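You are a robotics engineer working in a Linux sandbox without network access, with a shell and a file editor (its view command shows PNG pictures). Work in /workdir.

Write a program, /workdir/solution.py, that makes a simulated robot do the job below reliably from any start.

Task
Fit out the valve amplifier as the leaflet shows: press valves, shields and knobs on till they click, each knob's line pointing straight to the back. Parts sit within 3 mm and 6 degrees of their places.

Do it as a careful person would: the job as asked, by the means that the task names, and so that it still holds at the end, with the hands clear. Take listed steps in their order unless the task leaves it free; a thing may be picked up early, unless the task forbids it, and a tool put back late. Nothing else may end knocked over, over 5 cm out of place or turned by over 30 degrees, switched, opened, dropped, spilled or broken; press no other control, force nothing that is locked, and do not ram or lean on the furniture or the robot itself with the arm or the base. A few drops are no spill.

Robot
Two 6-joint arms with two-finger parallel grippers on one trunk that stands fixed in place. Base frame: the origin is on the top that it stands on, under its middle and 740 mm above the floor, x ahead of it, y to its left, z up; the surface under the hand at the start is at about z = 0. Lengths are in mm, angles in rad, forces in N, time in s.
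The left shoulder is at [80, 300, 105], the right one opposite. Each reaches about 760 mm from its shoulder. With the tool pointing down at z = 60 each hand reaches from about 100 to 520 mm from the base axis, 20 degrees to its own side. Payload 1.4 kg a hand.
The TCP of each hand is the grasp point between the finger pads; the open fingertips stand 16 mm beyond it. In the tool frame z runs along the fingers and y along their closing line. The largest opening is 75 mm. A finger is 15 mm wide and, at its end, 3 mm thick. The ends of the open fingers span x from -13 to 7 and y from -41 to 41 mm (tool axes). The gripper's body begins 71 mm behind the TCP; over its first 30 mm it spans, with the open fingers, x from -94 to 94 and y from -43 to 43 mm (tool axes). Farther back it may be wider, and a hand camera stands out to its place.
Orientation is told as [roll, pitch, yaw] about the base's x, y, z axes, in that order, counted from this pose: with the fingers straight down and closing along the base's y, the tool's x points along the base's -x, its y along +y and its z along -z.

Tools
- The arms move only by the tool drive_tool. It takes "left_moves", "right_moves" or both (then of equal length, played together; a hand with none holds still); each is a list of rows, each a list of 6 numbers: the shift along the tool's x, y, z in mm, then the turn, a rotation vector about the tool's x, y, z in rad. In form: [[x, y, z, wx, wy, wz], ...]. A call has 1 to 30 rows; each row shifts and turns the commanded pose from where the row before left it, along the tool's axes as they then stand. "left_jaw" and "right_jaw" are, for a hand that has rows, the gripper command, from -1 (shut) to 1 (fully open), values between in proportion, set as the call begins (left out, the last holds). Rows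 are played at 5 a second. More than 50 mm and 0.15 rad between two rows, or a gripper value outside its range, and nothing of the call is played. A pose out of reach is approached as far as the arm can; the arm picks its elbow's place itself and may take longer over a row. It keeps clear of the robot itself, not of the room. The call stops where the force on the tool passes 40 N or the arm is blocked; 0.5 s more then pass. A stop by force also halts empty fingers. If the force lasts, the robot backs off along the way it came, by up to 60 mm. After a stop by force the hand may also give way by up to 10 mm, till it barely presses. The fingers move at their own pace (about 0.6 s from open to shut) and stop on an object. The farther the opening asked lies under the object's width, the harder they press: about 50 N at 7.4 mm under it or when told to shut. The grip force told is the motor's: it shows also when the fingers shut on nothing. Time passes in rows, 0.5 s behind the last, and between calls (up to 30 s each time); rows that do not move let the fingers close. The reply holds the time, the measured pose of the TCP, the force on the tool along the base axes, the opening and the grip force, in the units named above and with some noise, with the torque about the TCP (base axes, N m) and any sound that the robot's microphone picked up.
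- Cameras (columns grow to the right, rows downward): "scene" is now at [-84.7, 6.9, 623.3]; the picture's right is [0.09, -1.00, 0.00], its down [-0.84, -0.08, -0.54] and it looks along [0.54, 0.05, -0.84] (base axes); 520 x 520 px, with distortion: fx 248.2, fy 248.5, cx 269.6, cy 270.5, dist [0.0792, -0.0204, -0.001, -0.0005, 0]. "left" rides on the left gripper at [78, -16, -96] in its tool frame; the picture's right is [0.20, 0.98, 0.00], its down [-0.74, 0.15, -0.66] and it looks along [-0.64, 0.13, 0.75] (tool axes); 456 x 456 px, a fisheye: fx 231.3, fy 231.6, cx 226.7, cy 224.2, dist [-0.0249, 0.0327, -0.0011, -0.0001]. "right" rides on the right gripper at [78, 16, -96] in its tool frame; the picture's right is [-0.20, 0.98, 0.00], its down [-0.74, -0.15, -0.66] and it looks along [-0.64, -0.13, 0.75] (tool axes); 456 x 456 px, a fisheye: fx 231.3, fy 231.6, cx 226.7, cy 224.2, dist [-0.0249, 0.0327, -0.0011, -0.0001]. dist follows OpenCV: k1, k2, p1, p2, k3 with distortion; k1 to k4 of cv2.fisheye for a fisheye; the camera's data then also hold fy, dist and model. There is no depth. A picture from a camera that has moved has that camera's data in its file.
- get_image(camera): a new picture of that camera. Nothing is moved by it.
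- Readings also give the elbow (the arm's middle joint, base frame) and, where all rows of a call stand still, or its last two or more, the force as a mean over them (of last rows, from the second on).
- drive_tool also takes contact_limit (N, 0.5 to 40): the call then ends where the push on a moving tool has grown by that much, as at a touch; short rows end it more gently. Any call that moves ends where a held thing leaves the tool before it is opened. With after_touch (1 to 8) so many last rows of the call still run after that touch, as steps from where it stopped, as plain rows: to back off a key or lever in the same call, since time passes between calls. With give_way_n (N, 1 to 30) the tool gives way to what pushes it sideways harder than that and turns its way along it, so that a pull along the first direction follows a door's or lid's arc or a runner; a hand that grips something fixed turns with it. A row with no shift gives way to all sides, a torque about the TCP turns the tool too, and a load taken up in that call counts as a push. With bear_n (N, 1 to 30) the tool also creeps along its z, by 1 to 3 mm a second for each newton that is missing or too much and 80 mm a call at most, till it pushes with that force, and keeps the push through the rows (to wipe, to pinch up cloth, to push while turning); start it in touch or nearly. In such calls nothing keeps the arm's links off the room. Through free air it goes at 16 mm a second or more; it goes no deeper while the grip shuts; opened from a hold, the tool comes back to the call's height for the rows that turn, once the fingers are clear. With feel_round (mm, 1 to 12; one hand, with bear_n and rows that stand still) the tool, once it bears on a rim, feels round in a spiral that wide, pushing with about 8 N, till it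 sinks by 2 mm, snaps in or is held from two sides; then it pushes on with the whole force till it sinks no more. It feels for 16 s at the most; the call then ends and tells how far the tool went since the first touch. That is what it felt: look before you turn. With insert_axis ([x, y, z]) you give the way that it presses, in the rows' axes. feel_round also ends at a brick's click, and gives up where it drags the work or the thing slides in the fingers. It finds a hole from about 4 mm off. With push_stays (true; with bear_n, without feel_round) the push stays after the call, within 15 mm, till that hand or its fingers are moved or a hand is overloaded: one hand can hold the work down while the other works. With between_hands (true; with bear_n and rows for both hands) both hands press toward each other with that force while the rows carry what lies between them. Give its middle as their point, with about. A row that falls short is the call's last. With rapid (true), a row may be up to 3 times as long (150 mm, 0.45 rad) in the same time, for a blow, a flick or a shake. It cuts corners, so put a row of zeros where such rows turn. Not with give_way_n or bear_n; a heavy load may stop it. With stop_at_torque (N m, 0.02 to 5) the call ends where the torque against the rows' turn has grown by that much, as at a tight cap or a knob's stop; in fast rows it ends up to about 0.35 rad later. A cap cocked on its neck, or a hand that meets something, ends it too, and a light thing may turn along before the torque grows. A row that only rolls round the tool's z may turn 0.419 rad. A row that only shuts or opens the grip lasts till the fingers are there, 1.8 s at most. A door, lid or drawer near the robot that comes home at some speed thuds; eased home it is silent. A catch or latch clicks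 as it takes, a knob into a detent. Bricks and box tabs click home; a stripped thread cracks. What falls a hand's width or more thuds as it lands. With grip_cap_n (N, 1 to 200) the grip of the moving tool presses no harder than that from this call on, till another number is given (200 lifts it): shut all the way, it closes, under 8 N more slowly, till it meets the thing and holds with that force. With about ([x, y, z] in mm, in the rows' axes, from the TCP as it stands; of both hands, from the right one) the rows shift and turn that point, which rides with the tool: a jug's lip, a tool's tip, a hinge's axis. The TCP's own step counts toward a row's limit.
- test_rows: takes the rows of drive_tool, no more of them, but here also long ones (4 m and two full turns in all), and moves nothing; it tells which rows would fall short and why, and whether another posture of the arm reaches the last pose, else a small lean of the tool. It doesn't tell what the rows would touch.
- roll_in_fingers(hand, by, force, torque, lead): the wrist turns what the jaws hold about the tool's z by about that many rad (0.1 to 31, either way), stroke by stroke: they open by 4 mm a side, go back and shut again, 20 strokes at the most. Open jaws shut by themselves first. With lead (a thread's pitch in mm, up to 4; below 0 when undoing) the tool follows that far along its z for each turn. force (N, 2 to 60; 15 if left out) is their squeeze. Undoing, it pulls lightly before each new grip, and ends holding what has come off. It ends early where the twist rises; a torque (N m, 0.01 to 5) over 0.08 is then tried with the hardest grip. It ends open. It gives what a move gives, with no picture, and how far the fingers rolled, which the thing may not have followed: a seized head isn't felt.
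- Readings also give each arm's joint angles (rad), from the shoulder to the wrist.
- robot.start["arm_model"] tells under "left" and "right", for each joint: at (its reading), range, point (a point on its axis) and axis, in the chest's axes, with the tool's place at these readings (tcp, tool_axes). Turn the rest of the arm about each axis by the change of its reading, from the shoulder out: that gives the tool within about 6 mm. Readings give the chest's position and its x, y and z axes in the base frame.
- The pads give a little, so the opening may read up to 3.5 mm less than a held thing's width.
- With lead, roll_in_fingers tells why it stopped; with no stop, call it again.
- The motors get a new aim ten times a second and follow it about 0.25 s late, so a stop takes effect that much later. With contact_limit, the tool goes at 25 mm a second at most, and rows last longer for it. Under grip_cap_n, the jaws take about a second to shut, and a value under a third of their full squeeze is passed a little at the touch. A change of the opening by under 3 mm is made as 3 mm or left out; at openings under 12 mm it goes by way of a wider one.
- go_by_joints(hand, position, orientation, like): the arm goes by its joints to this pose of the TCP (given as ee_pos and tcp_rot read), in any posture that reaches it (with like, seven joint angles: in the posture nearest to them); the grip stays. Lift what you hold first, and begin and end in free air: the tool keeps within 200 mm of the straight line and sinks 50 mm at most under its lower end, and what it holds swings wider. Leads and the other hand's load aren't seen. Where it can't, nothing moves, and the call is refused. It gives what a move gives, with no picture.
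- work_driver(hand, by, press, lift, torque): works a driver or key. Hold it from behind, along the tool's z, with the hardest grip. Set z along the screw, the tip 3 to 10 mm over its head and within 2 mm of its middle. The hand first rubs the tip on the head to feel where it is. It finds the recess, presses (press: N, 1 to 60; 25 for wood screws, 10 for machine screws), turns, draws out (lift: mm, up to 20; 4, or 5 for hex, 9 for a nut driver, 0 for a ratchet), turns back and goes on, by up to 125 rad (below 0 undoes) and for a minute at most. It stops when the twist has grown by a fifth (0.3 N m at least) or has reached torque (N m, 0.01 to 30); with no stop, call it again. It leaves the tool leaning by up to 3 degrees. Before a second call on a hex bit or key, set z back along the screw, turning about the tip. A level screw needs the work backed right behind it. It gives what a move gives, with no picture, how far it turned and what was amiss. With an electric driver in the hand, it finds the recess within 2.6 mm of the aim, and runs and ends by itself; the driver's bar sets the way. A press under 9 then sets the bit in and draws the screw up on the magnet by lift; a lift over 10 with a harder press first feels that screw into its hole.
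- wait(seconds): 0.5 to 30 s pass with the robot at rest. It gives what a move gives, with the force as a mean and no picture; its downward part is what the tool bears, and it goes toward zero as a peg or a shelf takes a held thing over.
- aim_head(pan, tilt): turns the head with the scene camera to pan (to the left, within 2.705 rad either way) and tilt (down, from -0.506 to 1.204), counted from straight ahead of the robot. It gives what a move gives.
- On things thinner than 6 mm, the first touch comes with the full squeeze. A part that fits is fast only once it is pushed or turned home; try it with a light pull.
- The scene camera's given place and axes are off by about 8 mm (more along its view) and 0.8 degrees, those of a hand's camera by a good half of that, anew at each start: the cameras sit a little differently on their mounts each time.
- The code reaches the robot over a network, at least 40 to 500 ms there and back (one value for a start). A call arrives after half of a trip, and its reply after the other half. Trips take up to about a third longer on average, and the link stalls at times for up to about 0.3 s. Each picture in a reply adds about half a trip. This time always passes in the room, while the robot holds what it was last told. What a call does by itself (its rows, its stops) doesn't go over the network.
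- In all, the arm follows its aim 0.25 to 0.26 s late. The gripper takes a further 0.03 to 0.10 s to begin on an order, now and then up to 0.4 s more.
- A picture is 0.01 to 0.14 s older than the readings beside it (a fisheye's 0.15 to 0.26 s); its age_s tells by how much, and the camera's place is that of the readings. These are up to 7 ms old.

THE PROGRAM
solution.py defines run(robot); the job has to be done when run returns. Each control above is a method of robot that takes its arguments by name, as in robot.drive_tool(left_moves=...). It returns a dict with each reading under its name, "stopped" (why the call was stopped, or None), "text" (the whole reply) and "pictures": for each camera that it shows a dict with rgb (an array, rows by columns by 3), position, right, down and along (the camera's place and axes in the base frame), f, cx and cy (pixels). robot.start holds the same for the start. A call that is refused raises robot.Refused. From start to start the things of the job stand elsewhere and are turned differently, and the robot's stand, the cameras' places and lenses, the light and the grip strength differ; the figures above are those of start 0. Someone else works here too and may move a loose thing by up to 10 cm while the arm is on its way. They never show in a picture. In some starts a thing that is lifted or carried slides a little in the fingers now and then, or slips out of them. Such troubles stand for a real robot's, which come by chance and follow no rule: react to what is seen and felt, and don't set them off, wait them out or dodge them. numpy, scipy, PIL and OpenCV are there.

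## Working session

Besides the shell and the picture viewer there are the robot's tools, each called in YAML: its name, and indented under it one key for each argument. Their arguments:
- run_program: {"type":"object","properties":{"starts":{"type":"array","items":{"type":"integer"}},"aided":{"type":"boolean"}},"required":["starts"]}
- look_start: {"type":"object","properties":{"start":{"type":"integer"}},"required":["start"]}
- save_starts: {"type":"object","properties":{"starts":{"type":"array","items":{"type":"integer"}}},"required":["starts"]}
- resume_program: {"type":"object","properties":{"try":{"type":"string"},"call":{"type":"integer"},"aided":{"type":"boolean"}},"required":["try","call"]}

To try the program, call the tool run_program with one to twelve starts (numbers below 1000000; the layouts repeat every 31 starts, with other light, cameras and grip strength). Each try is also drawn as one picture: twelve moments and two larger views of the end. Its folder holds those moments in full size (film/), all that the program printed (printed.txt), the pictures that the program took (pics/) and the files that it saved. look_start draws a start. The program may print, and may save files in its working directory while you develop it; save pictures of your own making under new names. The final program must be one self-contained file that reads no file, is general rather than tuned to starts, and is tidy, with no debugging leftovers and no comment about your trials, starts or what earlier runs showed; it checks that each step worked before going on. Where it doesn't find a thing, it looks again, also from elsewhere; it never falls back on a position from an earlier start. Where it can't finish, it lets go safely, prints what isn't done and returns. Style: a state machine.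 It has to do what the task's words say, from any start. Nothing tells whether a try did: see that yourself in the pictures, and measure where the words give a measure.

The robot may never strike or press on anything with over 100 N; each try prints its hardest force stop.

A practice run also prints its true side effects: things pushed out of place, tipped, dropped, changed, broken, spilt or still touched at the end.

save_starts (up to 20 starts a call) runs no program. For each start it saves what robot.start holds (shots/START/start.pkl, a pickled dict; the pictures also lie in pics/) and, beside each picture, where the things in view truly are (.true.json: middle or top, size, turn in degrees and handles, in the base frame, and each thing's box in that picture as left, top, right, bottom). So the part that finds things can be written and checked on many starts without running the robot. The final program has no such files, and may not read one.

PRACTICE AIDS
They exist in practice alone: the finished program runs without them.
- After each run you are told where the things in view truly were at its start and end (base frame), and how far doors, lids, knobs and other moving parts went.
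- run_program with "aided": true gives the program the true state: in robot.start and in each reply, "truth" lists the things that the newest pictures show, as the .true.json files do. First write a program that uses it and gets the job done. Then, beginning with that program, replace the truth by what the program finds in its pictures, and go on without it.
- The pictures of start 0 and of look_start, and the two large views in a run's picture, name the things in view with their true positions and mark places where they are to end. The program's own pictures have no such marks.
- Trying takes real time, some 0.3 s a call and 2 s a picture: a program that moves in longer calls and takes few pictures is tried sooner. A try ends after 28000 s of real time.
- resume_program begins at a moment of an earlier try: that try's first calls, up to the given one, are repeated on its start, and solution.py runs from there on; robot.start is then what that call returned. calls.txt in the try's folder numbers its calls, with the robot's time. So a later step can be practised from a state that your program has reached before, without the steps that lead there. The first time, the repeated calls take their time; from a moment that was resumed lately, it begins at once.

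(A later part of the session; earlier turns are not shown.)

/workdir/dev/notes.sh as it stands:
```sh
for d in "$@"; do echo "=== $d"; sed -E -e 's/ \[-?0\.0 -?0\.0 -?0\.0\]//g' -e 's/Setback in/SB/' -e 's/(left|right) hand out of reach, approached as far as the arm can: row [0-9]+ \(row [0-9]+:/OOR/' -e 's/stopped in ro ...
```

```bash
cd /workdir; W=400 bash dev/notes.sh runs/025_start{64,66,68,69,72,77,78,85,88,91} | grep -v 'no grasp reaches' | awk '/^#/ && !/shield|RETRY|SB|rest|HEARD|EYE|LEFT|NOWATCH/ {next} {print}' | sed -E 's/^(#[0-9]+) t[0-9]+/\1/; s/f\(-?[0-9.]+,-?[0-9.]+,(-?[0-9.]+)\)/f\1/g; s/^REVIEW t=[0-9]+ /RV/' | grep -v '^calls\|^SURVEY.*13 lacking \[0, 0, 0, 0, 0\] \[\]' | grep -v 'shield \[-\?[01], -\?[0-9]*, 8[78]\].*seat SNAP [0-9]* => t0/0$'
```

```text
=== runs/025_start64
  !! press t=722.7 #103 left q [-1.05, 0.68, -0.62, 1.21, -0.07, 0.16] f 23 | heard: snap / FORCE 40 N 
 => t0/0
#107 preamp [-24, 294, 38] [0.2 0.4 -1.0] t0/0 l7@30 seat NOWATCH | al [3.2 -2.3 -0.9] t1/0 RETRY | al [3.3 -2.6 -1.3] t2/1 RETRY | al [1.2 -1.1 -0.6] t1/1 SNAP 17 => t0/0
#127 preamp [-24, 232, 38] [-0.0 -0.5 -1.0] t0/0 l6@23 seat NOWATCH | al [2.9 -0.1 -1.9] t1/0 RETRY | al [3.1 -0.2 -1.6] t1/1 RETRY | al [2.3 -0.1 -0.2] t1/1 RETRY | al [1.3 -0.1 -0.4] t1/1 SNAP 21 => t0/1
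#149 preamp [-62, 357, 20] [-0.1 0.4 0.5] t90/91 r28@-52 rest90SB pick: the preamp valve is not where it was
#173 shield [82, -306, 23] [-0.0 -0.3 -0.3] t89/89 r21@-45 seat | al [0.2 -0.9 -2.8] t3/4 f-1.1 LEFT
#202 shield [60, -188, 14] [0.6 -0.8 -0.0] t90/90 r32@-180 rest90 toRest PUT [0.6 -0.3 -1.5] t90/90
#213 shield [51, -367, 23] [-0.5 0.0 -0.0] t90/90 r30@90 rest90 toRest PUT [-0.5 -0.6 -1.4] t90/90
#224 shield [170, -22, 14] [0.1 -0.6 -0.0] t90/90 r24@68 seat (shift 4 line_up) | al [1.3 -0.0 0.7] t2/1 f5.9 f1.8 SNAP 19 => t0/0
#247 shield [158, -316, 14] [1.3 -0.6 -0.0] t90/90 r29@-52 seat (shift 5 line_up) (shift 5 align) (shift 5 align) (shift 9 align) (shift 6 align) | al [-0.1 -1.5 -0.3] t2/3 f5.7 f5.5 f5.5 f1.7 (shift 4 press) LEFT
#275 shield [0, 0, 87] [0.2 -0.3 -0.8] t0/0 r7@15 seat (shift 7 press) (shift 5 retry) RETRY | al [-3.2 1.0 3.2] t3/2 f8.2 f7.8 f3.8 SNAP 19 => t0/0
#343 knob [-116, -350, 9] [0.3 -0.4 -0.0] t0/0 y1 r6@7 seat | al [-0.0 -0.2 -0.4] t2/3 y-0 RETRY | al [0.0 0.8 -0.6] t4/4 y-1 RETRY | al [0.0 0.6 -0.7] t3/3 y-1 RETRY | al [0.0 1.4 -1.9] t4/3 y-1
  !! press t=2658.8 #385 right q [0.71, -0.4, 0.75, 1.17, 0.09, -0.47] f 22 | OOR the arm would meet the robot's body
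 RETRY
  !! align t=2666.9 #387 right q [0.71, -0.51, 0.78, 1.15, 0.09, -0.47] f 22 | OOR the arm would meet the robot's body
 | al [-0.4 0.1 -0.7] t2/1 y-1 RETRY | al [0.1 0.2 -0.7] t3/2 y-2 SNAP 22 => t0/0 y-2
RV['[0.0 0.0 0.0] t0/0 y-1', '[0.0 0.0 0.0] t0/0 y0', '[0.0 0.0 0.0] t0/0 y2', '[0.0 0.0 0.0] t0/0 y-2']
All valves, shields and knobs are fitted.
=== runs/025_start66
#97 preamp [-37, 293, 38] [-0.4 0.6 -1.0] t0/0 l7@30 seat | al [2.3 -1.8 -0.7] t1/1 RETRY | al [1.4 -1.5 -0.2] t1/2 RETRY | al SNAP 17 => t0/1
#129 preamp [-36, 355, 38] [-1.0 0.6 -1.0] t0/0 l6@15 seat | al [1.3 1.0 -1.3] t1/4 RETRY | al [1.4 0.2 -0.3] t1/4 RETRY | al [0.1 0.8 -1.0] t2/4 RETRY | al [-0.8 0.1 1.1] t1/6 SNAP 17 => [-2.0 0.0 -1.0] t0/5
#170 preamp [-76, 379, 20] [-0.6 -0.0 0.5] t90/91 l14@60 seat | al [2.3 -0.1 -0.3] t2/6 (shift 4 press) (shift 4 retry) RETRY | al [1.7 -0.3 -0.9] t2/5 (shift 5 press) (shift 5 retry) RETRY | al [0.7 0.5 0.2] t1/5 RETRY | al [-0.4 0.6 0.4] t2/3 SNAP 20 => [-1.0 0.0 0.0] t0/3
#230 shield [41, -358, 40] [-1.0 -1.2 0.0] t0/0 r9@23 seat | al [-0.7 -0.3 -0.3] t1/1 f0.7 SNAP 19 => t0/0
#247 shield [26, -219, 23] [-0.7 0.0 0.0] t90/90 r31@105 rest90 (shift 4 lift) toRest PUT [0.5 0.6 5.4] t91/90
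#256 shield [153, -301, 14] [-1.6 -0.3 -0.0] t90/90 r23@-45 seat (shift 6 lift) (shift 5 line_up) | al [-0.4 -0.4 -0.6] t1/3 f6.6 f6.9 f5.4 f6.8 f6.4 f1.7 SNAP 15 => t0/0
#275 shield [-9, -338, 23] [-2.0 0.7 0.0] t90/90 r23@68 seat | al [1.8 0.8 1.0] t1/1 f6.9 f6.9 f2.9
  !! press t=1664.7 #291 right q [0.9, -0.56, 1.14, 0.0, -0.48, 0.23] f 13 | OOR the arm would meet the robot's body
 LEFT
#350 knob [-87, -350, 14] [0.7 -0.9 -0.7] t28/33 y-8 r7@7 seat | al [0.0 0.4 -1.0] t2/6 y-2 RETRY | al [0.4 0.0 -0.3] t1/3 y-3 SNAP 19 => t0/0 y-3
RV['[0.0 0.0 0.0] t0/0 y0', '[0.0 0.0 0.0] t0/0 y1', '[0.0 0.0 0.0] t0/0 y2', '[0.0 0.0 0.0] t0/0 y-3']
All valves, shields and knobs are fitted.
=== runs/025_start68
#113 preamp [-28, 295, 38] [-0.2 0.4 -1.0] t0/0 l6@15 seat | al [3.4 0.8 -1.6] t1/1 RETRY | al [1.7 0.4 -0.5] t1/2 RETRY | al [-0.4 0.4 0.4] t1/4 RETRY | al [-0.4 0.9 -0.0] t1/3 RETRY => [-1.0 0.0 0.0] t0/3
#166 preamp [-69, 343, 20] [0.6 -0.9 0.5] t90/91 l23@60 seat (shift 7 line_up) | al [-2.1 0.2 1.3] t2/4 RETRY => [-3.0 0.0 -1.0] t0/6
#193 shield [54, -361, 23] [-0.1 0.3 0.0] t90/89 r21@-45 seat (shift 6 line_up) | al [-0.3 -1.0 0.6] t1/2 f5.1 f5.4 f5.1 f4.9 f5.7 f1.1 SNAP 17 => t0/0
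#214 shield [68, -253, 23] [-0.7 -0.1 0.0] t90/91 r24@68 seat (shift 4 line_up) | al [1.9 0.7 0.4] t1/1 f5.4 f2.3 LEFT
#243 shield [-163, -469, 14] [0.0 0.5 0.0] t90/90 r22@68 seat (shift 6 line_up) | al [-0.6 0.5 1.0] t1/1 f6.2 f5.9 f6.2 f2.1
  !! press t=1882.1 #255 right q [1.03, -0.6, 1.16, -0.04, -0.62, 0.3] f 14 | OOR the arm would meet the robot's body
  !! leave t=1886.6 #255 right q [1.03, -0.58, 1.2, 0.03, -0.59, 0.31] f 14 | OOR the arm would meet the robot's body
#285 knob [-33, -227, 18] [-0.2 0.3 -0.0] t0/0 y0 r7@7 seat | al [0.4 -1.4 -1.5] t1/1 y1 RETRY | al [-0.1 -1.2 -1.6] t1/0 y1 SNAP 19 => t0/0 y0
RV['[0.0 0.0 0.0] t0/0 y0', '[0.0 0.0 0.0] t0/0 y0', '[0.0 0.0 0.0] t0/0 y1', '[0.0 0.0 0.0] t0/0 y-1']
All valves, shields and knobs are fitted.
=== runs/025_start69
#102 preamp [-28, 296, 38] [0.0 0.8 -1.0] t0/0 l7@30 seat | al [1.5 -1.5 -0.3] t1/3 RETRY | al [1.5 -1.3 -0.9] t0/2 RETRY | al [1.6 -0.7 0.3] t2/2 SNAP 17 => t0/0
#151 preamp [-134, 385, 10] [-0.3 1.5 0.5] t90/89 l13@52 seat (shift 9 line_up) | al [-1.0 -0.4 0.1] t1/9 RETRY | al [-0.8 0.2 -0.1] t2/9 (shift 5 retry) RETRY | al [-0.4 -0.1 0.6] t1/4 SNAP 20 => [-1.0 -1.0 0.0] t0/4
#182 shield [16, -376, 23] [-0.1 0.5 -0.0] t90/90 r20@-45 seat (shift 5 lift) (shift 8 line_up) | al [-0.9 -0.7 0.5] t1/4 f6.4 f7.1 f7.2 f6.8 f7.2 f6.0 f7.7 f6.9 f2.3 LEFT
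#215 shield [47, -264, 23] [-0.6 0.4 -0.0] t90/90 r21@-45 seat | al [-0.7 -1.1 -1.0] t1/2 f4.4 f5.0 f4.6 f4.0 f5.1 f3.5 f5.1 f4.3 f1.2 SNAP 15 => t0/0
#236 shield [112, -206, 14] [-0.9 0.7 -0.0] t90/90 r23@60 seat | al [0.8 0.3 -0.5] t2/1 f1.1
  !! press t=1672.0 #250 right q [0.83, -0.57, 1.04, 0.18, -0.27, 0.16] f 14 | OOR the arm would meet the robot's body
  !! leave t=1675.8 #250 right q [0.83, -0.56, 1.07, 0.26, -0.25, 0.18] f 14 | OOR the arm would meet the robot's body
RV['[0.0 0.0 0.0] t0/0 y0', '[0.0 0.0 0.0] t0/0 y0', '[0.0 0.0 0.0] t0/0 y0', '[0.0 0.0 0.0] t0/0 y1']
All valves, shields and knobs are fitted.
=== runs/025_start72
#47 rectif [43, 357, 53] [0.5 -0.3 -1.5] t0/0 l6@15 seat (shift 5 line_up) | al [-0.0 -1.4 -0.6] t0/0 RETRY | al [0.5 -1.0 -0.5] t2/3 SNAP 23 => [0.0 -1.0 0.0] t0/1
#135 preamp [-154, 352, 10] [0.2 -0.1 0.5] t90/91 l28@60 rest90SB pick: the left hand does not get to its place
  !! carry t=977.3 #144 left q [-0.68, -0.16, 0.57, 1.3, -0.22, 0.78] f 17 | the held thing left the tool; 
SEARCH t=994 #146 lacking [0, 0, 0, 0, 0]
#149 preamp [-95, 277, 11] [-0.2 0.1 0.5] t90/90 l29@90 rest90 toRest PUT [0.6 -1.7 -0.1] t90/91
#178 shield [41, -295, 40] [-0.8 -0.1 -0.0] t0/0 r8@23 seat | al [-0.4 -0.7 -0.2] t1/2 f5.7 f1.2 SNAP 19 => t0/0
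#197 shield [50, -228, 23] [-0.5 -0.3 -0.0] t90/90 r32@90 rest90 toRest PUT [-0.2 -0.8 -1.0] t90/90
#206 shield [89, -348, 21] [-0.2 0.4 -0.0] t104/104 r30@105 rest90 toRest PUT [-0.5 0.5 1.4] t90/90
#217 shield [169, -299, 14] [0.5 -1.0 -0.0] t90/90 r26@68 seat | al [-0.8 -0.7 0.1] t1/1 f2.1 LEFT
#242 shield [128, -217, 14] [-1.0 0.3 -0.0] t90/90 r23@60 seat | al [0.6 -0.0 -1.1] t2/2 f1.7 (shift 5 press)
  !! press t=1693.5 #254 right q [0.79, -0.6, 1.09, 0.13, -0.23, 0.14] f 12 | OOR the arm would meet the robot's body
  !! leave t=1696.9 #254 right q [0.79, -0.6, 1.12, 0.22, -0.2, 0.16] f 12 | FORCE 40 N 
RV['[0.0 0.0 0.0] t0/0 y0', '[0.0 0.0 0.0] t0/0 y0', '[0.0 0.0 0.0] t0/0 y1', '[0.0 0.0 0.0] t0/0 y-1']
All valves, shields and knobs are fitted.
=== runs/025_start77
#49 rectif [44, 357, 54] [1.7 -0.0 -1.5] t0/0 l6@15 seat (shift 5 line_up) | al [-0.7 -1.3 0.1] t1/1 RETRY | al [0.1 -0.9 0.3] t1/0 SNAP 19 => t0/0
#140 preamp [-126, 360, 10] [-1.1 1.6 0.5] t90/91 l15@52 seat (shift 6 align) | al [-0.0 0.0 0.3] t2/3 RETRY | al [-0.1 0.3 -0.1] t2/3 RETRY | al [0.8 0.9 0.1] t2/4 RETRY | al [0.5 0.7 -0.1] t2/4 RETRY | al [0.9 1.1 0.8] t2/4 (shift 4 press) RETRY | al [1.5 0.4 0.1] t1/5 RETRY | al [-0.0 0.5 0.0] t3/3 SNAP 17 => [-2.0 0.0 -1.0] t0/4
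#204 shield [42, -357, 40] [-0.3 0.3 -0.0] t0/0 r8@23 seat | al [0.8 -0.2 -0.2] t0/1 f5.1 f5.5 f5.1 f5.3 f4.8 f5.2 f5.2 f5.3 f5.3 f4.9 f5.3 f5.3 f4.8 f5.4 f5.0 f5.1 RETRY | al [0.7 -0.2 -0.6] t1/1 f0.7 SNAP 19
#229 shield [66, -295, 23] [-1.4 -0.0 -0.0] t90/89 r17@-52 rest0 toRest PUT [-2.1 0.4 -1.6] t0/0
#240 shield [127, -364, 14] [-0.3 -0.4 -0.0] t90/90 r16@52 seat | al [0.2 1.9 1.5] t2/4 f2.2 SNAP 17 => t0/0
#256 shield [-7, -346, 40] [-1.6 0.4 -0.0] t0/0 r6@15 seat (shift 6 align) (shift 7 align) | al [-2.1 -0.2 -0.2] t1/2 f5.1 f5.1 f5.4 f5.8 f5.4 f5.1 f5.5 f5.4 f6.2 f5.4 f5.9 f6.1 f4.8 f6.4 f6.1 f5.9 RETRY | al f(0.5
 LEFT
#282 shield [0, 2, 92] [-0.1 -0.1 -0.9] t1/1 l8@15 seat | al [-1.1 0.8 0.5] t1/1 f6.2 f6.1 f1.7 SNAP 19 => t0/0
#294 knob [-30, -227, 18] [-0.7 -0.7 -0.0] t0/0 y-0 r7@15 seat NOWATCH | al y1 SNAP 15 => t0/0 y1
#304 knob [-30, -272, 18] [-0.7 -0.4 -0.0] t0/0 y0 r7@7 seat | al [0.2 -1.2 -0.3] t1/1 y-1 RETRY | al [0.3 -1.4 -1.1] t1/1 y-1 RETRY | al [0.1 0.2 -1.2] t2/5 y0 SNAP 22 => t0/0 y0
#353 knob [-87, -365, 13] [1.4 -0.0 -1.7] t27/32 y-7 r7@7 seatSB pick: NOWAY right arm
#356 knob [-85, -365, 13] [2.9 0.2 -2.0] t28/32 y-7 r7@7 seatSB pick: NOWAY right arm
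RV['[0.0 0.0 0.0] t0/0 y1', '[0.0 0.0 0.0] t0/0 y0', '[0.0 0.0 0.0] t0/0 y-1', '[0.0 0.0 0.0] t0/0 y-1']
All valves, shields and knobs are fitted.
=== runs/025_start78
  !! press t=498.4 #71 left q [-0.9, 0.64, -0.54, 1.18, -0.12, 0.32] f 23 | heard: snap / FORCE 40 N 
 => t0/0
#138 shield [71, -330, 23] [-1.4 1.2 -0.0] t90/90 r34@98 rest90 toRest PUT [-3.7 3.6 2.7] t90/90
#151 shield [39, -384, 23] [-0.7 0.8 0.0] t90/89 r15@52 seat | al [-0.0 -0.1 -0.7] t3/1 f4.7 f0.0 SNAP 19 => t0/0
#172 shield [90, -194, 18] [-0.4 0.4 -0.2] t99/98 r30@90 rest90 toRest PUT [-3.2 -1.0 1.6] t90/90
#181 shield [145, -338, 14] [-1.1 1.1 0.0] t90/90 r28@68 seat | al [0.0 -0.3 -0.8] t2/1 f4.5 f0.1 SNAP 19 => t0/0
#204 shield [160, -121, 14] [-0.3 0.5 -0.0] t90/90 r24@-52 seat (shift 9 lift) toRest (shift 5 put_down) PUT [-0.8 3.7 1.6] t91/90
#217 shield [136, -285, 14] [-0.7 0.5 0.0] t90/90 r24@-52 seat | al [-2.2 -0.9 0.8] t1/2 f5.8 f5.9 f5.4 f6.2 f6.6 f5.2 f7.6 f7.1 f7.2 f8.4 f4.9 RETRY | al [-0.5 -1.1 0.0] t1/2 f4.7 f4.7 f4.7 f4.7 f4.7 f(-0.8,-0.7,4.2
#241 shield [0, -55, 87] [0.1 -0.2 -0.7] t0/0 r8@15 seat (shift 5 pick) SNAP 23 => t0/0
#251 knob [25, -237, 18] [-0.6 -0.4 -0.0] t0/0 y-0 r9@-7 seat | al [-0.2 0.2 -1.6] t1/0 y0 RETRY | al [-1.1 -0.4 -1.6] t1/3 y-1 SNAP 15 => t0/0 y-1
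RV['[1.0 0.0 -2.0] t0/1', '[0.0 0.0 0.0] t0/0 y-1', '[0.0 0.0 0.0] t0/0 y1', '[0.0 0.0 0.0] t0/0 y0', '[0.0 0.0 0.0] t0/0 y1']
All valves, shields and knobs are fitted.
=== runs/025_start85
#50 rectif [45, 357, 54] [2.7 0.5 -1.5] t0/0 l6@15 seat (shift 6 line_up) | al [-0.8 -1.3 0.4] t1/1 RETRY | al [0.0 -1.2 0.4] t1/1 SNAP 23 => t0/0
#74 power  [43, 234, 51] [0.7 0.8 -1.5] t0/0 l7@23 seat | al [1.5 -3.3 0.8] t2/0 RETRY | al [0.6 0.2 1.0] t0/1 SNAP 19
  !! release t=670.7 #106 left q [-0.96, 0.81, -0.84, 1.25, -0.09, 0.24] f 19 | OOR the arm can't take that pose from this posture
#108 power  [42, 296, 52] [0.0 0.8 -1.5] t0/0 l6@15 seat (shift 5 line_up) | al RETRY | al [-0.5 0.4 0.8] t2/0 SNAP 23 => [0.0 1.0 0.0] t0/1
#146 preamp [-28, 232, 38] [0.2 -0.9 -1.0] t0/0 l6@15 seat | al RETRY => t0/1
#167 preamp [-138, 250, 10] [-0.6 0.3 0.5] t90/91 r25@112 rest90 toRest PUT [-1.4 6.1 5.0] t90/89
#195 shield [7, -374, 23] [-0.8 2.3 0.0] t90/90 r23@68 seat | al f0.5 (shift 8 press) SNAP 15 => t0/0
#218 shield [-81, -407, 14] [1.3 0.1 0.0] t90/90 r30@-105 rest90 (shift 6 lift) toRest PUT [-1.0 0.6 0.8] t90/90
#231 shield [41, -250, 23] [-0.5 1.1 0.0] t90/90 r21@-45 seatSB pick: the shield is not where it was
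#236 shield [158, -91, 14] [-1.1 1.7 -0.0] t90/90 l24@-45 seat | al [-1.1 -0.0 0.9] t1/2 f5.5 f5.7 f5.7 f5.8 f6.2 f1.3 LEFT
#269 shield [43, -250, 23] [-0.3 -0.2 0.0] t90/90 r21@-45 seat | al [-0.1 -0.9 -0.5] t2/3 f0.7 LEFT
#327 knob [-30, -227, 18] [-0.7 -0.8 -0.0] t0/0 y-3 r7@15 seat | al [0.4 -0.4 -0.9] t2/4 y-1 RETRY | al [0.2 0.3 -1.5] t2/7 y0 RETRY | al [-0.8 -0.3 -0.9] t2/5 y3 SNAP 26 => t0/0 y3
RV['[0.0 0.0 0.0] t0/0 y-2', '[0.0 0.0 0.0] t0/0 y0', '[0.0 0.0 0.0] t0/0 y3', '[0.0 0.0 0.0] t0/0 y0']
All valves, shields and knobs are fitted.
=== runs/025_start88
  !! calibrate t=149.1 #18 right q [0.06, -1.02, 0.9, 1.16, 0.4, 1.72] f 0 | OOR the arm would meet the robot's body
  !! survey t=282.0 #38 left q [1.34, 0.27, 0.58, 1.34, -0.17, -0.19] f 0 | OOR the arm would meet the robot's body
#64 power  [42, 294, 51] [-0.0 -0.7 -1.5] t0/0 l8@30 seat (shift 5 line_up) | al [0.9 -1.7 0.5] t1/1 RETRY | al [0.5 -0.8 -0.0] t1/1
  !! press t=545.8 #82 left q [-1.12, 0.66, -0.56, 0.87, -0.04, 0.12] f 34 | the arm was blocked; 
 (shift 7 retry) RETRY | al [0.9 -1.3 -0.1] t1/2 SNAP 23 => t0/0
#106 power  [42, 232, 52] [0.1 -0.6 -1.5] t0/0 l7@15 seat | al [0.5 -1.6 -0.7] t1/0 RETRY | al [0.4 -0.4 1.0] t1/1 SNAP 19 => t0/0
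#130 preamp [-28, 296, 38] [-0.2 1.5 -1.0] t0/0 l7@30 seat NOWATCH | al [4.1 -2.3 -0.9] t0/1 RETRY | al [3.9 -2.1 -1.2] t1/1 RETRY | al [3.5 -2.4 -1.5] t1/1 RETRY | al [3.2 -2.2 -1.1] t2/1 RETRY | al [3.7 -1.2 -1.0] t2/1 RETRY | al [3.4 -1.7 -1.0] t2/1 RETRY | al [1.0 -0.8 0.1] t1/1 RETRY | al [0.7 -0.2 0.2] t2/2 RETRY | al [0.1 -0.8 0.2] t1/1 SNAP 17 => t0/0
#190 preamp [-27, 233, 38] [0.5 0.2 -1.0] t0/0 l6@23 seat NOWATCH | al [2.9 0.4 -1.3] t1/1 RETRY | al [3.6 0.8 -2.2] t2/3 RETRY | al [1.6 0.9 -0.7] t2/4 RETRY | al [-0.1 0.5 0.1] t1/5 RETRY | al [1.4 1.1 -0.4] t1/1 RETRY | al [1.4 0.8 -0.5] t2/2 RETRY | al [0.5 0.5 0.4] t2/1 SNAP 17 => t0/1SB inspect: NOWAY right arm
  !! inspect t=1349.9 #232 right q [-2.08, -0.65, 0.58, 2.48, 0.54, -2.41] f 17 | OOR joint 4 at its end (1 is at the shoulder)
SB inspect: NOWAY right arm
  !! inspect t=1354.9 #232 right q [-2.1, -0.65, 0.58, 2.47, 0.54, -2.4] f 17 | OOR joint 4 at its end (1 is at the shoulder)
SB inspect: NOWAY right arm
  !! inspect t=1359.5 #232 right q [-2.12, -0.64, 0.58, 2.47, 0.53, -2.41] f 17 | OOR joint 4 at its end (1 is at the shoulder)
SB inspect: NOWAY right arm
  !! inspect t=1364.2 #232 right q [-2.17, -0.64, 0.58, 2.47, 0.51, -2.44] f 17 | OOR joint 4 at its end (1 is at the shoulder)
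SB inspect: NOWAY right arm
  !! inspect t=1368.8 #232 right q [-2.18, -0.64, 0.58, 2.47, 0.5, -2.45] f 17 | OOR joint 4 at its end (1 is at the shoulder)
SB inspect: NOWAY right arm
  !! inspect t=1373.2 #232 right q [-2.22, -0.64, 0.58, 2.47, 0.48, -2.47] f 17 | OOR joint 4 at its end (1 is at the shoulder)
SB inspect: NOWAY right arm
  !! inspect t=1378.1 #232 right q [-2.24, -0.64, 0.58, 2.47, 0.46, -2.49] f 17 | OOR joint 4 at its end (1 is at the shoulder)
SB inspect: NOWAY right arm
  !! inspect t=1380.6 #232 left q [2.14, -0.16, -0.73, 3.81, -0.35, 2.09] f 17 | OOR joint 4 at its end (1 is at the shoulder)
  !! inspect t=1381.5 #232 right q [-2.28, -0.64, 0.58, 2.47, 0.44, -2.51] f 17 | OOR joint 4 at its end (1 is at the shoulder)
< truncated lines 137-171 >
...8, -0.27, -0.49, 3.54, -0.0, 2.19] f 17 | OOR joint 4 at its end (1 is at the shoulder)
  !! inspect t=1413.3 #232 right q [-2.52, -0.65, 0.61, 2.44, 0.28, -2.65] f 17 | OOR joint 4 at its end (1 is at the shoulder)
SB inspect: NOWAY right arm
  !! inspect t=1415.0 #232 left q [2.51, -0.28, -0.49, 3.53, 0.02, 2.2] f 17 | OOR joint 4 at its end (1 is at the shoulder)
  !! inspect t=1415.8 #232 right q [-2.53, -0.65, 0.62, 2.43, 0.27, -2.66] f 17 | OOR joint 4 at its end (1 is at the shoulder)
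SB inspect: NOWAY right arm
  !! inspect t=1417.5 #232 left q [2.43, -0.28, -0.47, 3.52, -0.04, 2.18] f 17 | OOR joint 4 at its end (1 is at the shoulder)
  !! inspect t=1418.4 #232 right q [-2.56, -0.66, 0.62, 2.43, 0.25, -2.67] f 17 | OOR joint 4 at its end (1 is at the shoulder)
SB inspect: NOWAY right arm
  !! inspect t=1419.9 #232 left q [2.45, -0.29, -0.46, 3.5, -0.02, 2.19] f 17 | OOR joint 4 at its end (1 is at the shoulder)
  !! inspect t=1420.8 #232 right q [-2.57, -0.66, 0.62, 2.43, 0.24, -2.69] f 17 | OOR joint 4 at its end (1 is at the shoulder)
SB inspect: NOWAY right arm
  !! inspect t=1422.3 #232 left q [2.45, -0.3, -0.43, 3.48, -0.02, 2.18] f 17 | OOR joint 4 at its end (1 is at the shoulder)
  !! inspect t=1423.4 #232 right q [-2.59, -0.66, 0.62, 2.43, 0.23, -2.7] f 17 | OOR joint 4 at its end (1 is at the shoulder)
SB inspect: NOWAY right arm
  !! inspect t=1425.1 #232 left q [2.5, -0.31, -0.42, 3.46, 0.0, 2.19] f 17 | OOR joint 4 at its end (1 is at the shoulder)
  !! inspect t=1426.0 #232 right q [-2.6, -0.67, 0.62, 2.42, 0.23, -2.7] f 17 | OOR joint 4 at its end (1 is at the shoulder)
SB inspect: NOWAY right arm
  !! inspect t=1427.8 #232 left q [2.46, -0.31, -0.42, 3.46, -0.01, 2.2] f 17 | OOR joint 4 at its end (1 is at the shoulder)
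  !! inspect t=1428.8 #232 right q [-2.6, -0.67, 0.63, 2.42, 0.22, -2.7] f 17 | OOR joint 4 at its end (1 is at the shoulder)
SB inspect: NOWAY right arm
  !! inspect t=1430.5 #232 left q [2.45, -0.32, -0.39, 3.44, -0.01, 2.19] f 17 | OOR joint 4 at its end (1 is at the shoulder)
  !! inspect t=1431.5 #232 right q [-2.63, -0.67, 0.63, 2.42, 0.2, -2.72] f 17 | OOR joint 4 at its end (1 is at the shoulder)
SB inspect: NOWAY right arm
  !! inspect t=1433.1 #232 left q [2.45, -0.32, -0.38, 3.43, -0.01, 2.19] f 17 | OOR joint 4 at its end (1 is at the shoulder)
  !! inspect t=1434.0 #232 right q [-2.65, -0.67, 0.63, 2.42, 0.19, -2.73] f 17 | OOR joint 4 at its end (1 is at the shoulder)
SB inspect: NOWAY right arm
  !! inspect t=1435.5 #232 left q [2.47, -0.33, -0.38, 3.42, -0.01, 2.18] f 17 | OOR joint 4 at its end (1 is at the shoulder)
  !! inspect t=1436.4 #232 right q [-2.66, -0.67, 0.63, 2.42, 0.18, -2.74] f 17 | OOR joint 4 at its end (1 is at the shoulder)
SB inspect: NOWAY right arm
  !! inspect t=1438.0 #232 left q [2.48, -0.33, -0.36, 3.4, -0.0, 2.19] f 17 | OOR joint 4 at its end (1 is at the shoulder)
  !! inspect t=1438.9 #232 right q [-2.66, -0.67, 0.63, 2.42, 0.18, -2.74] f 17 | OOR joint 4 at its end (1 is at the shoulder)
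SB inspect: NOWAY right arm
  !! inspect t=1440.5 #232 left q [2.46, -0.34, -0.35, 3.39, -0.01, 2.18] f 17 | OOR joint 4 at its end (1 is at the shoulder)
  !! inspect t=1441.4 #232 right q [-2.65, -0.68, 0.64, 2.41, 0.18, -2.73] f 17 | OOR joint 4 at its end (1 is at the shoulder)
SB inspect: NOWAY right arm
  !! inspect t=1443.0 #232 left q [2.46, -0.35, -0.32, 3.37, -0.01, 2.18] f 17 | OOR joint 4 at its end (1 is at the shoulder)
  !! inspect t=1444.1 #232 right q [-2.67, -0.68, 0.64, 2.41, 0.17, -2.74] f 17 | OOR joint 4 at its end (1 is at the shoulder)
SB inspect: NOWAY right arm
  !! inspect t=1445.7 #232 left q [2.43, -0.36, -0.31, 3.36, -0.02, 2.17] f 17 | OOR joint 4 at its end (1 is at the shoulder)
  !! inspect t=1446.6 #232 right q [-2.69, -0.68, 0.64, 2.41, 0.15, -2.76] f 17 | OOR joint 4 at its end (1 is at the shoulder)
SB inspect: NOWAY right arm
  !! inspect t=1448.2 #232 left q [2.46, -0.36, -0.31, 3.35, -0.02, 2.18] f 17 | OOR joint 4 at its end (1 is at the shoulder)
  !! inspect t=1449.1 #232 right q [-2.71, -0.69, 0.65, 2.4, 0.14, -2.76] f 17 | OOR joint 4 at its end (1 is at the shoulder)
SB inspect: NOWAY right arm
  !! inspect t=1450.8 #232 left q [2.45, -0.37, -0.29, 3.33, -0.02, 2.17] f 17 | OOR joint 4 at its end (1 is at the shoulder)
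  !! inspect t=1451.7 #232 right q [-2.71, -0.69, 0.65, 2.4, 0.14, -2.77] f 17 | OOR joint 4 at its end (1 is at the shoulder)
SB inspect: NOWAY right arm
  !! inspect t=1453.4 #232 left q [2.49, -0.38, -0.27, 3.31, 0.01, 2.18] f 17 | OOR joint 4 at its end (1 is at the shoulder)
  !! inspect t=1454.3 #232 right q [-2.73, -0.69, 0.65, 2.4, 0.13, -2.77] f 17 | OOR joint 4 at its end (1 is at the shoulder)
SB inspect: NOWAY right arm
  !! inspect t=1456.0 #232 left q [2.45, -0.38, -0.26, 3.3, 0.0, 2.19] f 17 | OOR joint 4 at its end (1 is at the shoulder)
  !! inspect t=1456.8 #232 right q [-2.76, -0.69, 0.65, 2.4, 0.11, -2.8] f 17 | OOR joint 4 at its end (1 is at the shoulder)
SB inspect: NOWAY right arm
  !! inspect t=1458.7 #232 left q [2.43, -0.39, -0.25, 3.29, -0.02, 2.17] f 17 | OOR joint 4 at its end (1 is at the shoulder)
  !! inspect t=1459.6 #232 right q [-2.76, -0.7, 0.66, 2.39, 0.1, -2.8] f 17 | OOR joint 4 at its end (1 is at the shoulder)
SB inspect: NOWAY right arm
  !! inspect t=1461.2 #232 left q [2.42, -0.39, -0.24, 3.28, -0.02, 2.17] f 17 | OOR joint 4 at its end (1 is at the shoulder)
  !! inspect t=1462.1 #232 right q [-2.76, -0.7, 0.66, 2.39, 0.1, -2.8] f 17 | OOR joint 4 at its end (1 is at the shoulder)
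SB inspect: NOWAY right arm
  !! inspect t=1463.8 #232 left q [2.45, -0.4, -0.22, 3.26, -0.02, 2.17] f 17 | OOR joint 4 at its end (1 is at the shoulder)
  !! inspect t=1464.8 #232 right q [-2.78, -0.7, 0.66, 2.39, 0.09, -2.8] f 17 | OOR joint 4 at its end (1 is at the shoulder)
SB inspect: NOWAY right arm
  !! inspect t=1466.4 #232 left q [2.47, -0.41, -0.21, 3.25, 0.0, 2.17] f 17 | OOR joint 4 at its end (1 is at the shoulder)
  !! inspect t=1467.4 #232 right q [-2.77, -0.7, 0.66, 2.39, 0.09, -2.8] f 17 | OOR joint 4 at its end (1 is at the shoulder)
SB inspect: NOWAY right arm
  !! inspect t=1469.2 #232 left q [2.41, -0.42, -0.19, 3.23, -0.03, 2.16] f 17 | OOR joint 4 at its end (1 is at the shoulder)
  !! inspect t=1470.1 #232 right q [-2.77, -0.71, 0.66, 2.38, 0.09, -2.8] f 17 | OOR joint 4 at its end (1 is at the shoulder)
SB inspect: NOWAY right arm
  !! inspect t=1471.7 #232 left q [2.43, -0.42, -0.19, 3.23, -0.03, 2.16] f 17 | OOR joint 4 at its end (1 is at the shoulder)
  !! inspect t=1472.6 #232 right q [-2.79, -0.71, 0.67, 2.38, 0.08, -2.81] f 17 | OOR joint 4 at its end (1 is at the shoulder)
SB inspect: NOWAY right arm
  !! inspect t=1474.8 #232 left q [2.46, -0.42, -0.18, 3.22, -0.0, 2.18] f 17 | OOR joint 4 at its end (1 is at the shoulder)
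  !! inspect t=1475.8 #232 right q [-2.79, -0.71, 0.67, 2.38, 0.07, -2.81] f 17 | OOR joint 4 at its end (1 is at the shoulder)
SB inspect: NOWAY right arm
  !! inspect t=1478.0 #232 left q [2.39, -0.43, -0.16, 3.21, -0.03, 2.15] f 17 | OOR joint 4 at its end (1 is at the shoulder)
  !! inspect t=1478.9 #232 right q [-2.79, -0.71, 0.67, 2.38, 0.08, -2.8] f 17 | OOR joint 4 at its end (1 is at the shoulder)
SB inspect: NOWAY right arm
  !! inspect t=1481.4 #232 left q [2.43, -0.43, -0.15, 3.19, -0.03, 2.15] f 17 | OOR joint 4 at its end (1 is at the shoulder)
  !! inspect t=1482.3 #232 right q [-2.82, -0.72, 0.68, 2.37, 0.06, -2.82] f 17 | OOR joint 4 at its end (1 is at the shoulder)
SB inspect: NOWAY right arm
  !! inspect t=1484.5 #232 left q [2.43, -0.44, -0.14, 3.18, -0.03, 2.15] f 17 | OOR joint 4 at its end (1 is at the shoulder)
  !! inspect t=1485.4 #232 right q [-2.8, -0.72, 0.68, 2.37, 0.05, -2.82] f 17 | OOR joint 4 at its end (1 is at the shoulder)
SB inspect: NOWAY right arm
  !! inspect t=1488.1 #232 left q [2.43, -0.44, -0.14, 3.18, -0.01, 2.16] f 17 | OOR joint 4 at its end (1 is at the shoulder)
  !! inspect t=1489.1 #232 right q [-2.8, -0.73, 0.68, 2.37, 0.06, -2.81] f 17 | OOR joint 4 at its end (1 is at the shoulder)
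SB inspect: NOWAY right arm
  !! inspect t=1491.3 #232 left q [2.39, -0.45, -0.13, 3.17, -0.04, 2.15] f 17 | OOR joint 4 at its end (1 is at the shoulder)
  !! inspect t=1492.2 #232 right q [-2.8, -0.73, 0.68, 2.36, 0.06, -2.81] f 17 | OOR joint 4 at its end (1 is at the shoulder)
SB inspect: NOWAY right arm
  !! inspect t=1494.6 #232 left q [2.41, -0.45, -0.12, 3.16, -0.03, 2.14] f 17 | OOR joint 4 at its end (1 is at the shoulder)
  !! inspect t=1495.5 #232 right q [-2.82, -0.73, 0.69, 2.36, 0.05, -2.81] f 17 | OOR joint 4 at its end (1 is at the shoulder)
SB inspect: NOWAY right arm
  !! inspect t=1497.8 #232 left q [2.42, -0.46, -0.11, 3.15, -0.03, 2.15] f 17 | OOR joint 4 at its end (1 is at the shoulder)
  !! inspect t=1498.7 #232 right q [-2.83, -0.74, 0.69, 2.36, 0.04, -2.83] f 17 | OOR joint 4 at its end (1 is at the shoulder)
SB inspect: NOWAY right arm
  !! inspect t=1501.6 #232 left q [2.39, -0.46, -0.1, 3.14, -0.05, 2.14] f 17 | OOR joint 4 at its end (1 is at the shoulder)
  !! inspect t=1502.6 #232 right q [-2.83, -0.74, 0.69, 2.36, 0.04, -2.83] f 17 | OOR joint 4 at its end (1 is at the shoulder)
SB inspect: NOWAY right arm
  !! inspect t=1505.8 #232 left q [2.45, -0.46, -0.1, 3.13, -0.01, 2.16] f 17 | OOR joint 4 at its end (1 is at the shoulder)
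  !! inspect t=1506.7 #232 right q [-2.83, -0.74, 0.69, 2.36, 0.04, -2.83] f 17 | OOR joint 4 at its end (1 is at the shoulder)
SB inspect: NOWAY right arm
  !! inspect t=1509.5 #232 left q [2.43, -0.47, -0.09, 3.12, -0.02, 2.16] f 17 | OOR joint 4 at its end (1 is at the shoulder)
  !! inspect t=1510.4 #232 right q [-2.83, -0.74, 0.69, 2.36, 0.04, -2.83] f 17 | OOR joint 4 at its end (1 is at the shoulder)
SB inspect: NOWAY right arm
  !! inspect t=1513.5 #232 left q [2.43, -0.47, -0.08, 3.12, -0.02, 2.16] f 17 | OOR joint 4 at its end (1 is at the shoulder)
  !! inspect t=1514.4 #232 right q [-2.84, -0.74, 0.69, 2.36, 0.03, -2.84] f 17 | OOR joint 4 at its end (1 is at the shoulder)
SB inspect: NOWAY right arm
  !! inspect t=1517.2 #232 left q [2.4, -0.47, -0.07, 3.11, -0.03, 2.15] f 17 | OOR joint 4 at its end (1 is at the shoulder)
  !! inspect t=1518.1 #232 right q [-2.84, -0.74, 0.69, 2.36, 0.03, -2.83] f 17 | OOR joint 4 at its end (1 is at the shoulder)
SB inspect: NOWAY right arm
  !! inspect t=1520.9 #232 left q [2.42, -0.47, -0.07, 3.11, -0.02, 2.15] f 17 | OOR joint 4 at its end (1 is at the shoulder)
  !! inspect t=1521.8 #232 right q [-2.83, -0.74, 0.69, 2.36, 0.04, -2.83] f 17 | OOR joint 4 at its end (1 is at the shoulder)
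SB inspect: NOWAY right arm
  !! inspect t=1524.2 #232 left q [2.46, -0.48, -0.07, 3.1, 0.0, 2.16] f 17 | OOR joint 4 at its end (1 is at the shoulder)
  !! inspect t=1525.1 #232 right q [-2.84, -0.75, 0.69, 2.35, 0.03, -2.84] f 17 | OOR joint 4 at its end (1 is at the shoulder)
SB inspect: NOWAY right arm
  !! inspect t=1528.2 #232 left q [2.46, -0.48, -0.07, 3.1, 0.0, 2.17] f 17 | OOR joint 4 at its end (1 is at the shoulder)
  !! inspect t=1529.2 #232 right q [-2.84, -0.75, 0.69, 2.35, 0.03, -2.83] f 17 | OOR joint 4 at its end (1 is at the shoulder)
SB inspect: NOWAY right arm
  !! inspect t=1532.2 #232 left q [2.52, -0.48, -0.06, 3.09, 0.05, 2.2] f 17 | OOR joint 4 at its end (1 is at the shoulder)
  !! inspect t=1533.1 #232 right q [-2.83, -0.75, 0.69, 2.35, 0.03, -2.83] f 17 | OOR joint 4 at its end (1 is at the shoulder)
SB inspect: NOWAY right arm
  !! inspect t=1536.2 #232 left q [2.41, -0.49, -0.05, 3.08, -0.0, 2.16] f 17 | OOR joint 4 at its end (1 is at the shoulder)
  !! inspect t=1537.1 #232 right q [-2.83, -0.75, 0.69, 2.35, 0.04, -2.83] f 17 | OOR joint 4 at its end (1 is at the shoulder)
SB inspect: NOWAY right arm
  !! inspect t=1540.0 #232 left q [2.4, -0.49, -0.04, 3.08, -0.02, 2.15] f 17 | OOR joint 4 at its end (1 is at the shoulder)
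  !! inspect t=1540.9 #232 right q [-2.82, -0.75, 0.69, 2.35, 0.04, -2.82] f 17 | OOR joint 4 at its end (1 is at the shoulder)
SB inspect: NOWAY right arm
  !! inspect t=1544.2 #232 left q [2.39, -0.49, -0.04, 3.07, -0.03, 2.14] f 17 | OOR joint 4 at its end (1 is at the shoulder)
  !! inspect t=1545.1 #232 right q [-2.83, -0.75, 0.69, 2.35, 0.04, -2.83] f 17 | OOR joint 4 at its end (1 is at the shoulder)
SB inspect: NOWAY right arm
  !! inspect t=1548.5 #232 left q [2.39, -0.5, -0.03, 3.07, -0.02, 2.15] f 17 | OOR joint 4 at its end (1 is at the shoulder)
  !! inspect t=1549.5 #232 right q [-2.83, -0.75, 0.69, 2.35, 0.04, -2.82] f 17 | OOR joint 4 at its end (1 is at the shoulder)
SB inspect: NOWAY right arm
  !! choose t=1554.3 #232 right q [-2.82, -0.75, 0.69, 2.35, 0.04, -2.82] f 17 | OOR joint 4 at its end (1 is at the shoulder)
  !! choose t=1555.2 #232 left q [2.4, -0.5, -0.02, 3.06, -0.03, 2.14] f 17 | OOR joint 4 at its end (1 is at the shoulder)
  !! choose t=1562.9 #232 left q [2.43, -0.5, -0.02, 3.05, -0.01, 2.16] f 17 | OOR joint 4 at its end (1 is at the shoulder)
  !! choose t=1563.8 #232 right q [-2.82, -0.75, 0.69, 2.35, 0.04, -2.82] f 17 | OOR joint 4 at its end (1 is at the shoulder)
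  !! choose t=1568.1 #232 right q [-2.82, -0.75, 0.69, 2.35, 0.04, -2.82] f 17 | OOR joint 4 at its end (1 is at the shoulder)
  !! choose t=1569.0 #232 left q [2.4, -0.5, -0.01, 3.05, -0.02, 2.15] f 17 | OOR joint 4 at its end (1 is at the shoulder)
  !! choose t=1573.5 #232 left q [2.43, -0.51, -0.0, 3.04, -0.0, 2.16] f 17 | OOR joint 4 at its end (1 is at the shoulder)
  !! choose t=1574.3 #232 right q [-2.82, -0.75, 0.69, 2.35, 0.04, -2.82] f 17 | OOR joint 4 at its end (1 is at the shoulder)
Not fitted: preamp valve, shield, shield, shield, knob, knob, knob, knob
=== runs/025_start91
#60 power  [41, 296, 51] [-1.3 1.0 -1.5] t0/0 l7@23 seat | al [0.7 -2.5 -0.0] t1/0 RETRY | al [0.3 -1.1 0.1] t2/1 SNAP 23 => t0/0
SEARCH t=696 #108 lacking [0, 0, 0, 0, 0]
#110 preamp [-29, 296, 38] [-1.3 1.0 -1.0] t0/0 l7@30 seat | al [2.8 -1.5 -1.4] t1/1 RETRY | al [1.7 -1.2 -0.8] t1/2 RETRY | al [1.3 -1.1 0.0] t0/2 SNAP 17 => [0.0 -1.0 0.0] t0/1
#152 preamp [-132, 298, 10] [-1.7 1.4 0.5] t90/89 l27@-112 rest90 toRest PUT [0.9 0.6 0.6] t90/91
#173 shield [42, -355, 40] [0.1 2.0 0.0] t0/0 r8@23 seat | al [-0.8 -0.5 0.1] t1/1 f0.3 SNAP 19 => t0/0
#192 shield [94, -339, 20] [0.3 1.7 -0.4] t77/78 r21@-30 seat (shift 4 lift) | al [0.1 1.3 -1.7] t1/1 f4.0 f3.2 f-0.4 SNAP 17 => t0/0
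#211 shield [47, -251, 23] [-1.1 0.4 0.0] t90/90 r22@60 seat | al [1.4 0.2 -0.0] t2/1 f0.9
  !! press t=1412.7 #225 right q [0.81, -0.58, 1.05, 0.15, -0.19, 0.07] f 14 | OOR the arm would meet the robot's body
  !! leave t=1416.6 #225 right q [0.81, -0.57, 1.09, 0.24, -0.17, 0.07] f 14 | OOR the arm would meet the robot's body
#271 knob [-125, -323, 9] [0.4 -0.2 0.0] t0/0 y-0 r6@15 seatSB pick: NOWAY right arm
RV['[0.0 0.0 0.0] t0/0 y0', '[0.0 0.0 0.0] t0/0 y0', '[0.0 0.0 0.0] t0/0 y-1', '[0.0 0.0 0.0] t0/0 y1']
All valves, shields and knobs are fitted.
```

```bash
cd /workdir && tail -3 data/net2.log && ls && wc -l src/*.py && ls runs | tail -20
```

```text
14000 2969s ce 0.251 err 1.36 pooled [1.03 1.53 1.16 1.61]
16000 3254s ce 0.244 err 1.32 pooled [1.   1.48 1.1  1.52]
18000 3495s ce 0.237 err 1.29 pooled [0.99 1.44 1.09 1.5 ]
build.py
data
dev
kin.py
lst.py
mont.py
pics
runs
sets
shots
solution.py
src
src_v0
src_v1
src_v2
src_v3
start0
   235 src/a_geometry.py
   212 src/b_amp.py
   173 src/c_space.py
   256 src/d_arm.py
   103 src/e_parts.py
   230 src/f_sight.py
   135 src/f_table.py
   196 src/g_plan.py
   522 src/h_job.py
  1335 src/w_weights.py
  3397 total
024_start38
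024_start39
024_start42
024_start45
024_start46
024_start47
024_start48
024_start53
025_start62
025_start64
025_start65
025_start66
025_start68
025_start69
025_start72
025_start77
025_start78
025_start85
025_start88
025_start91
```

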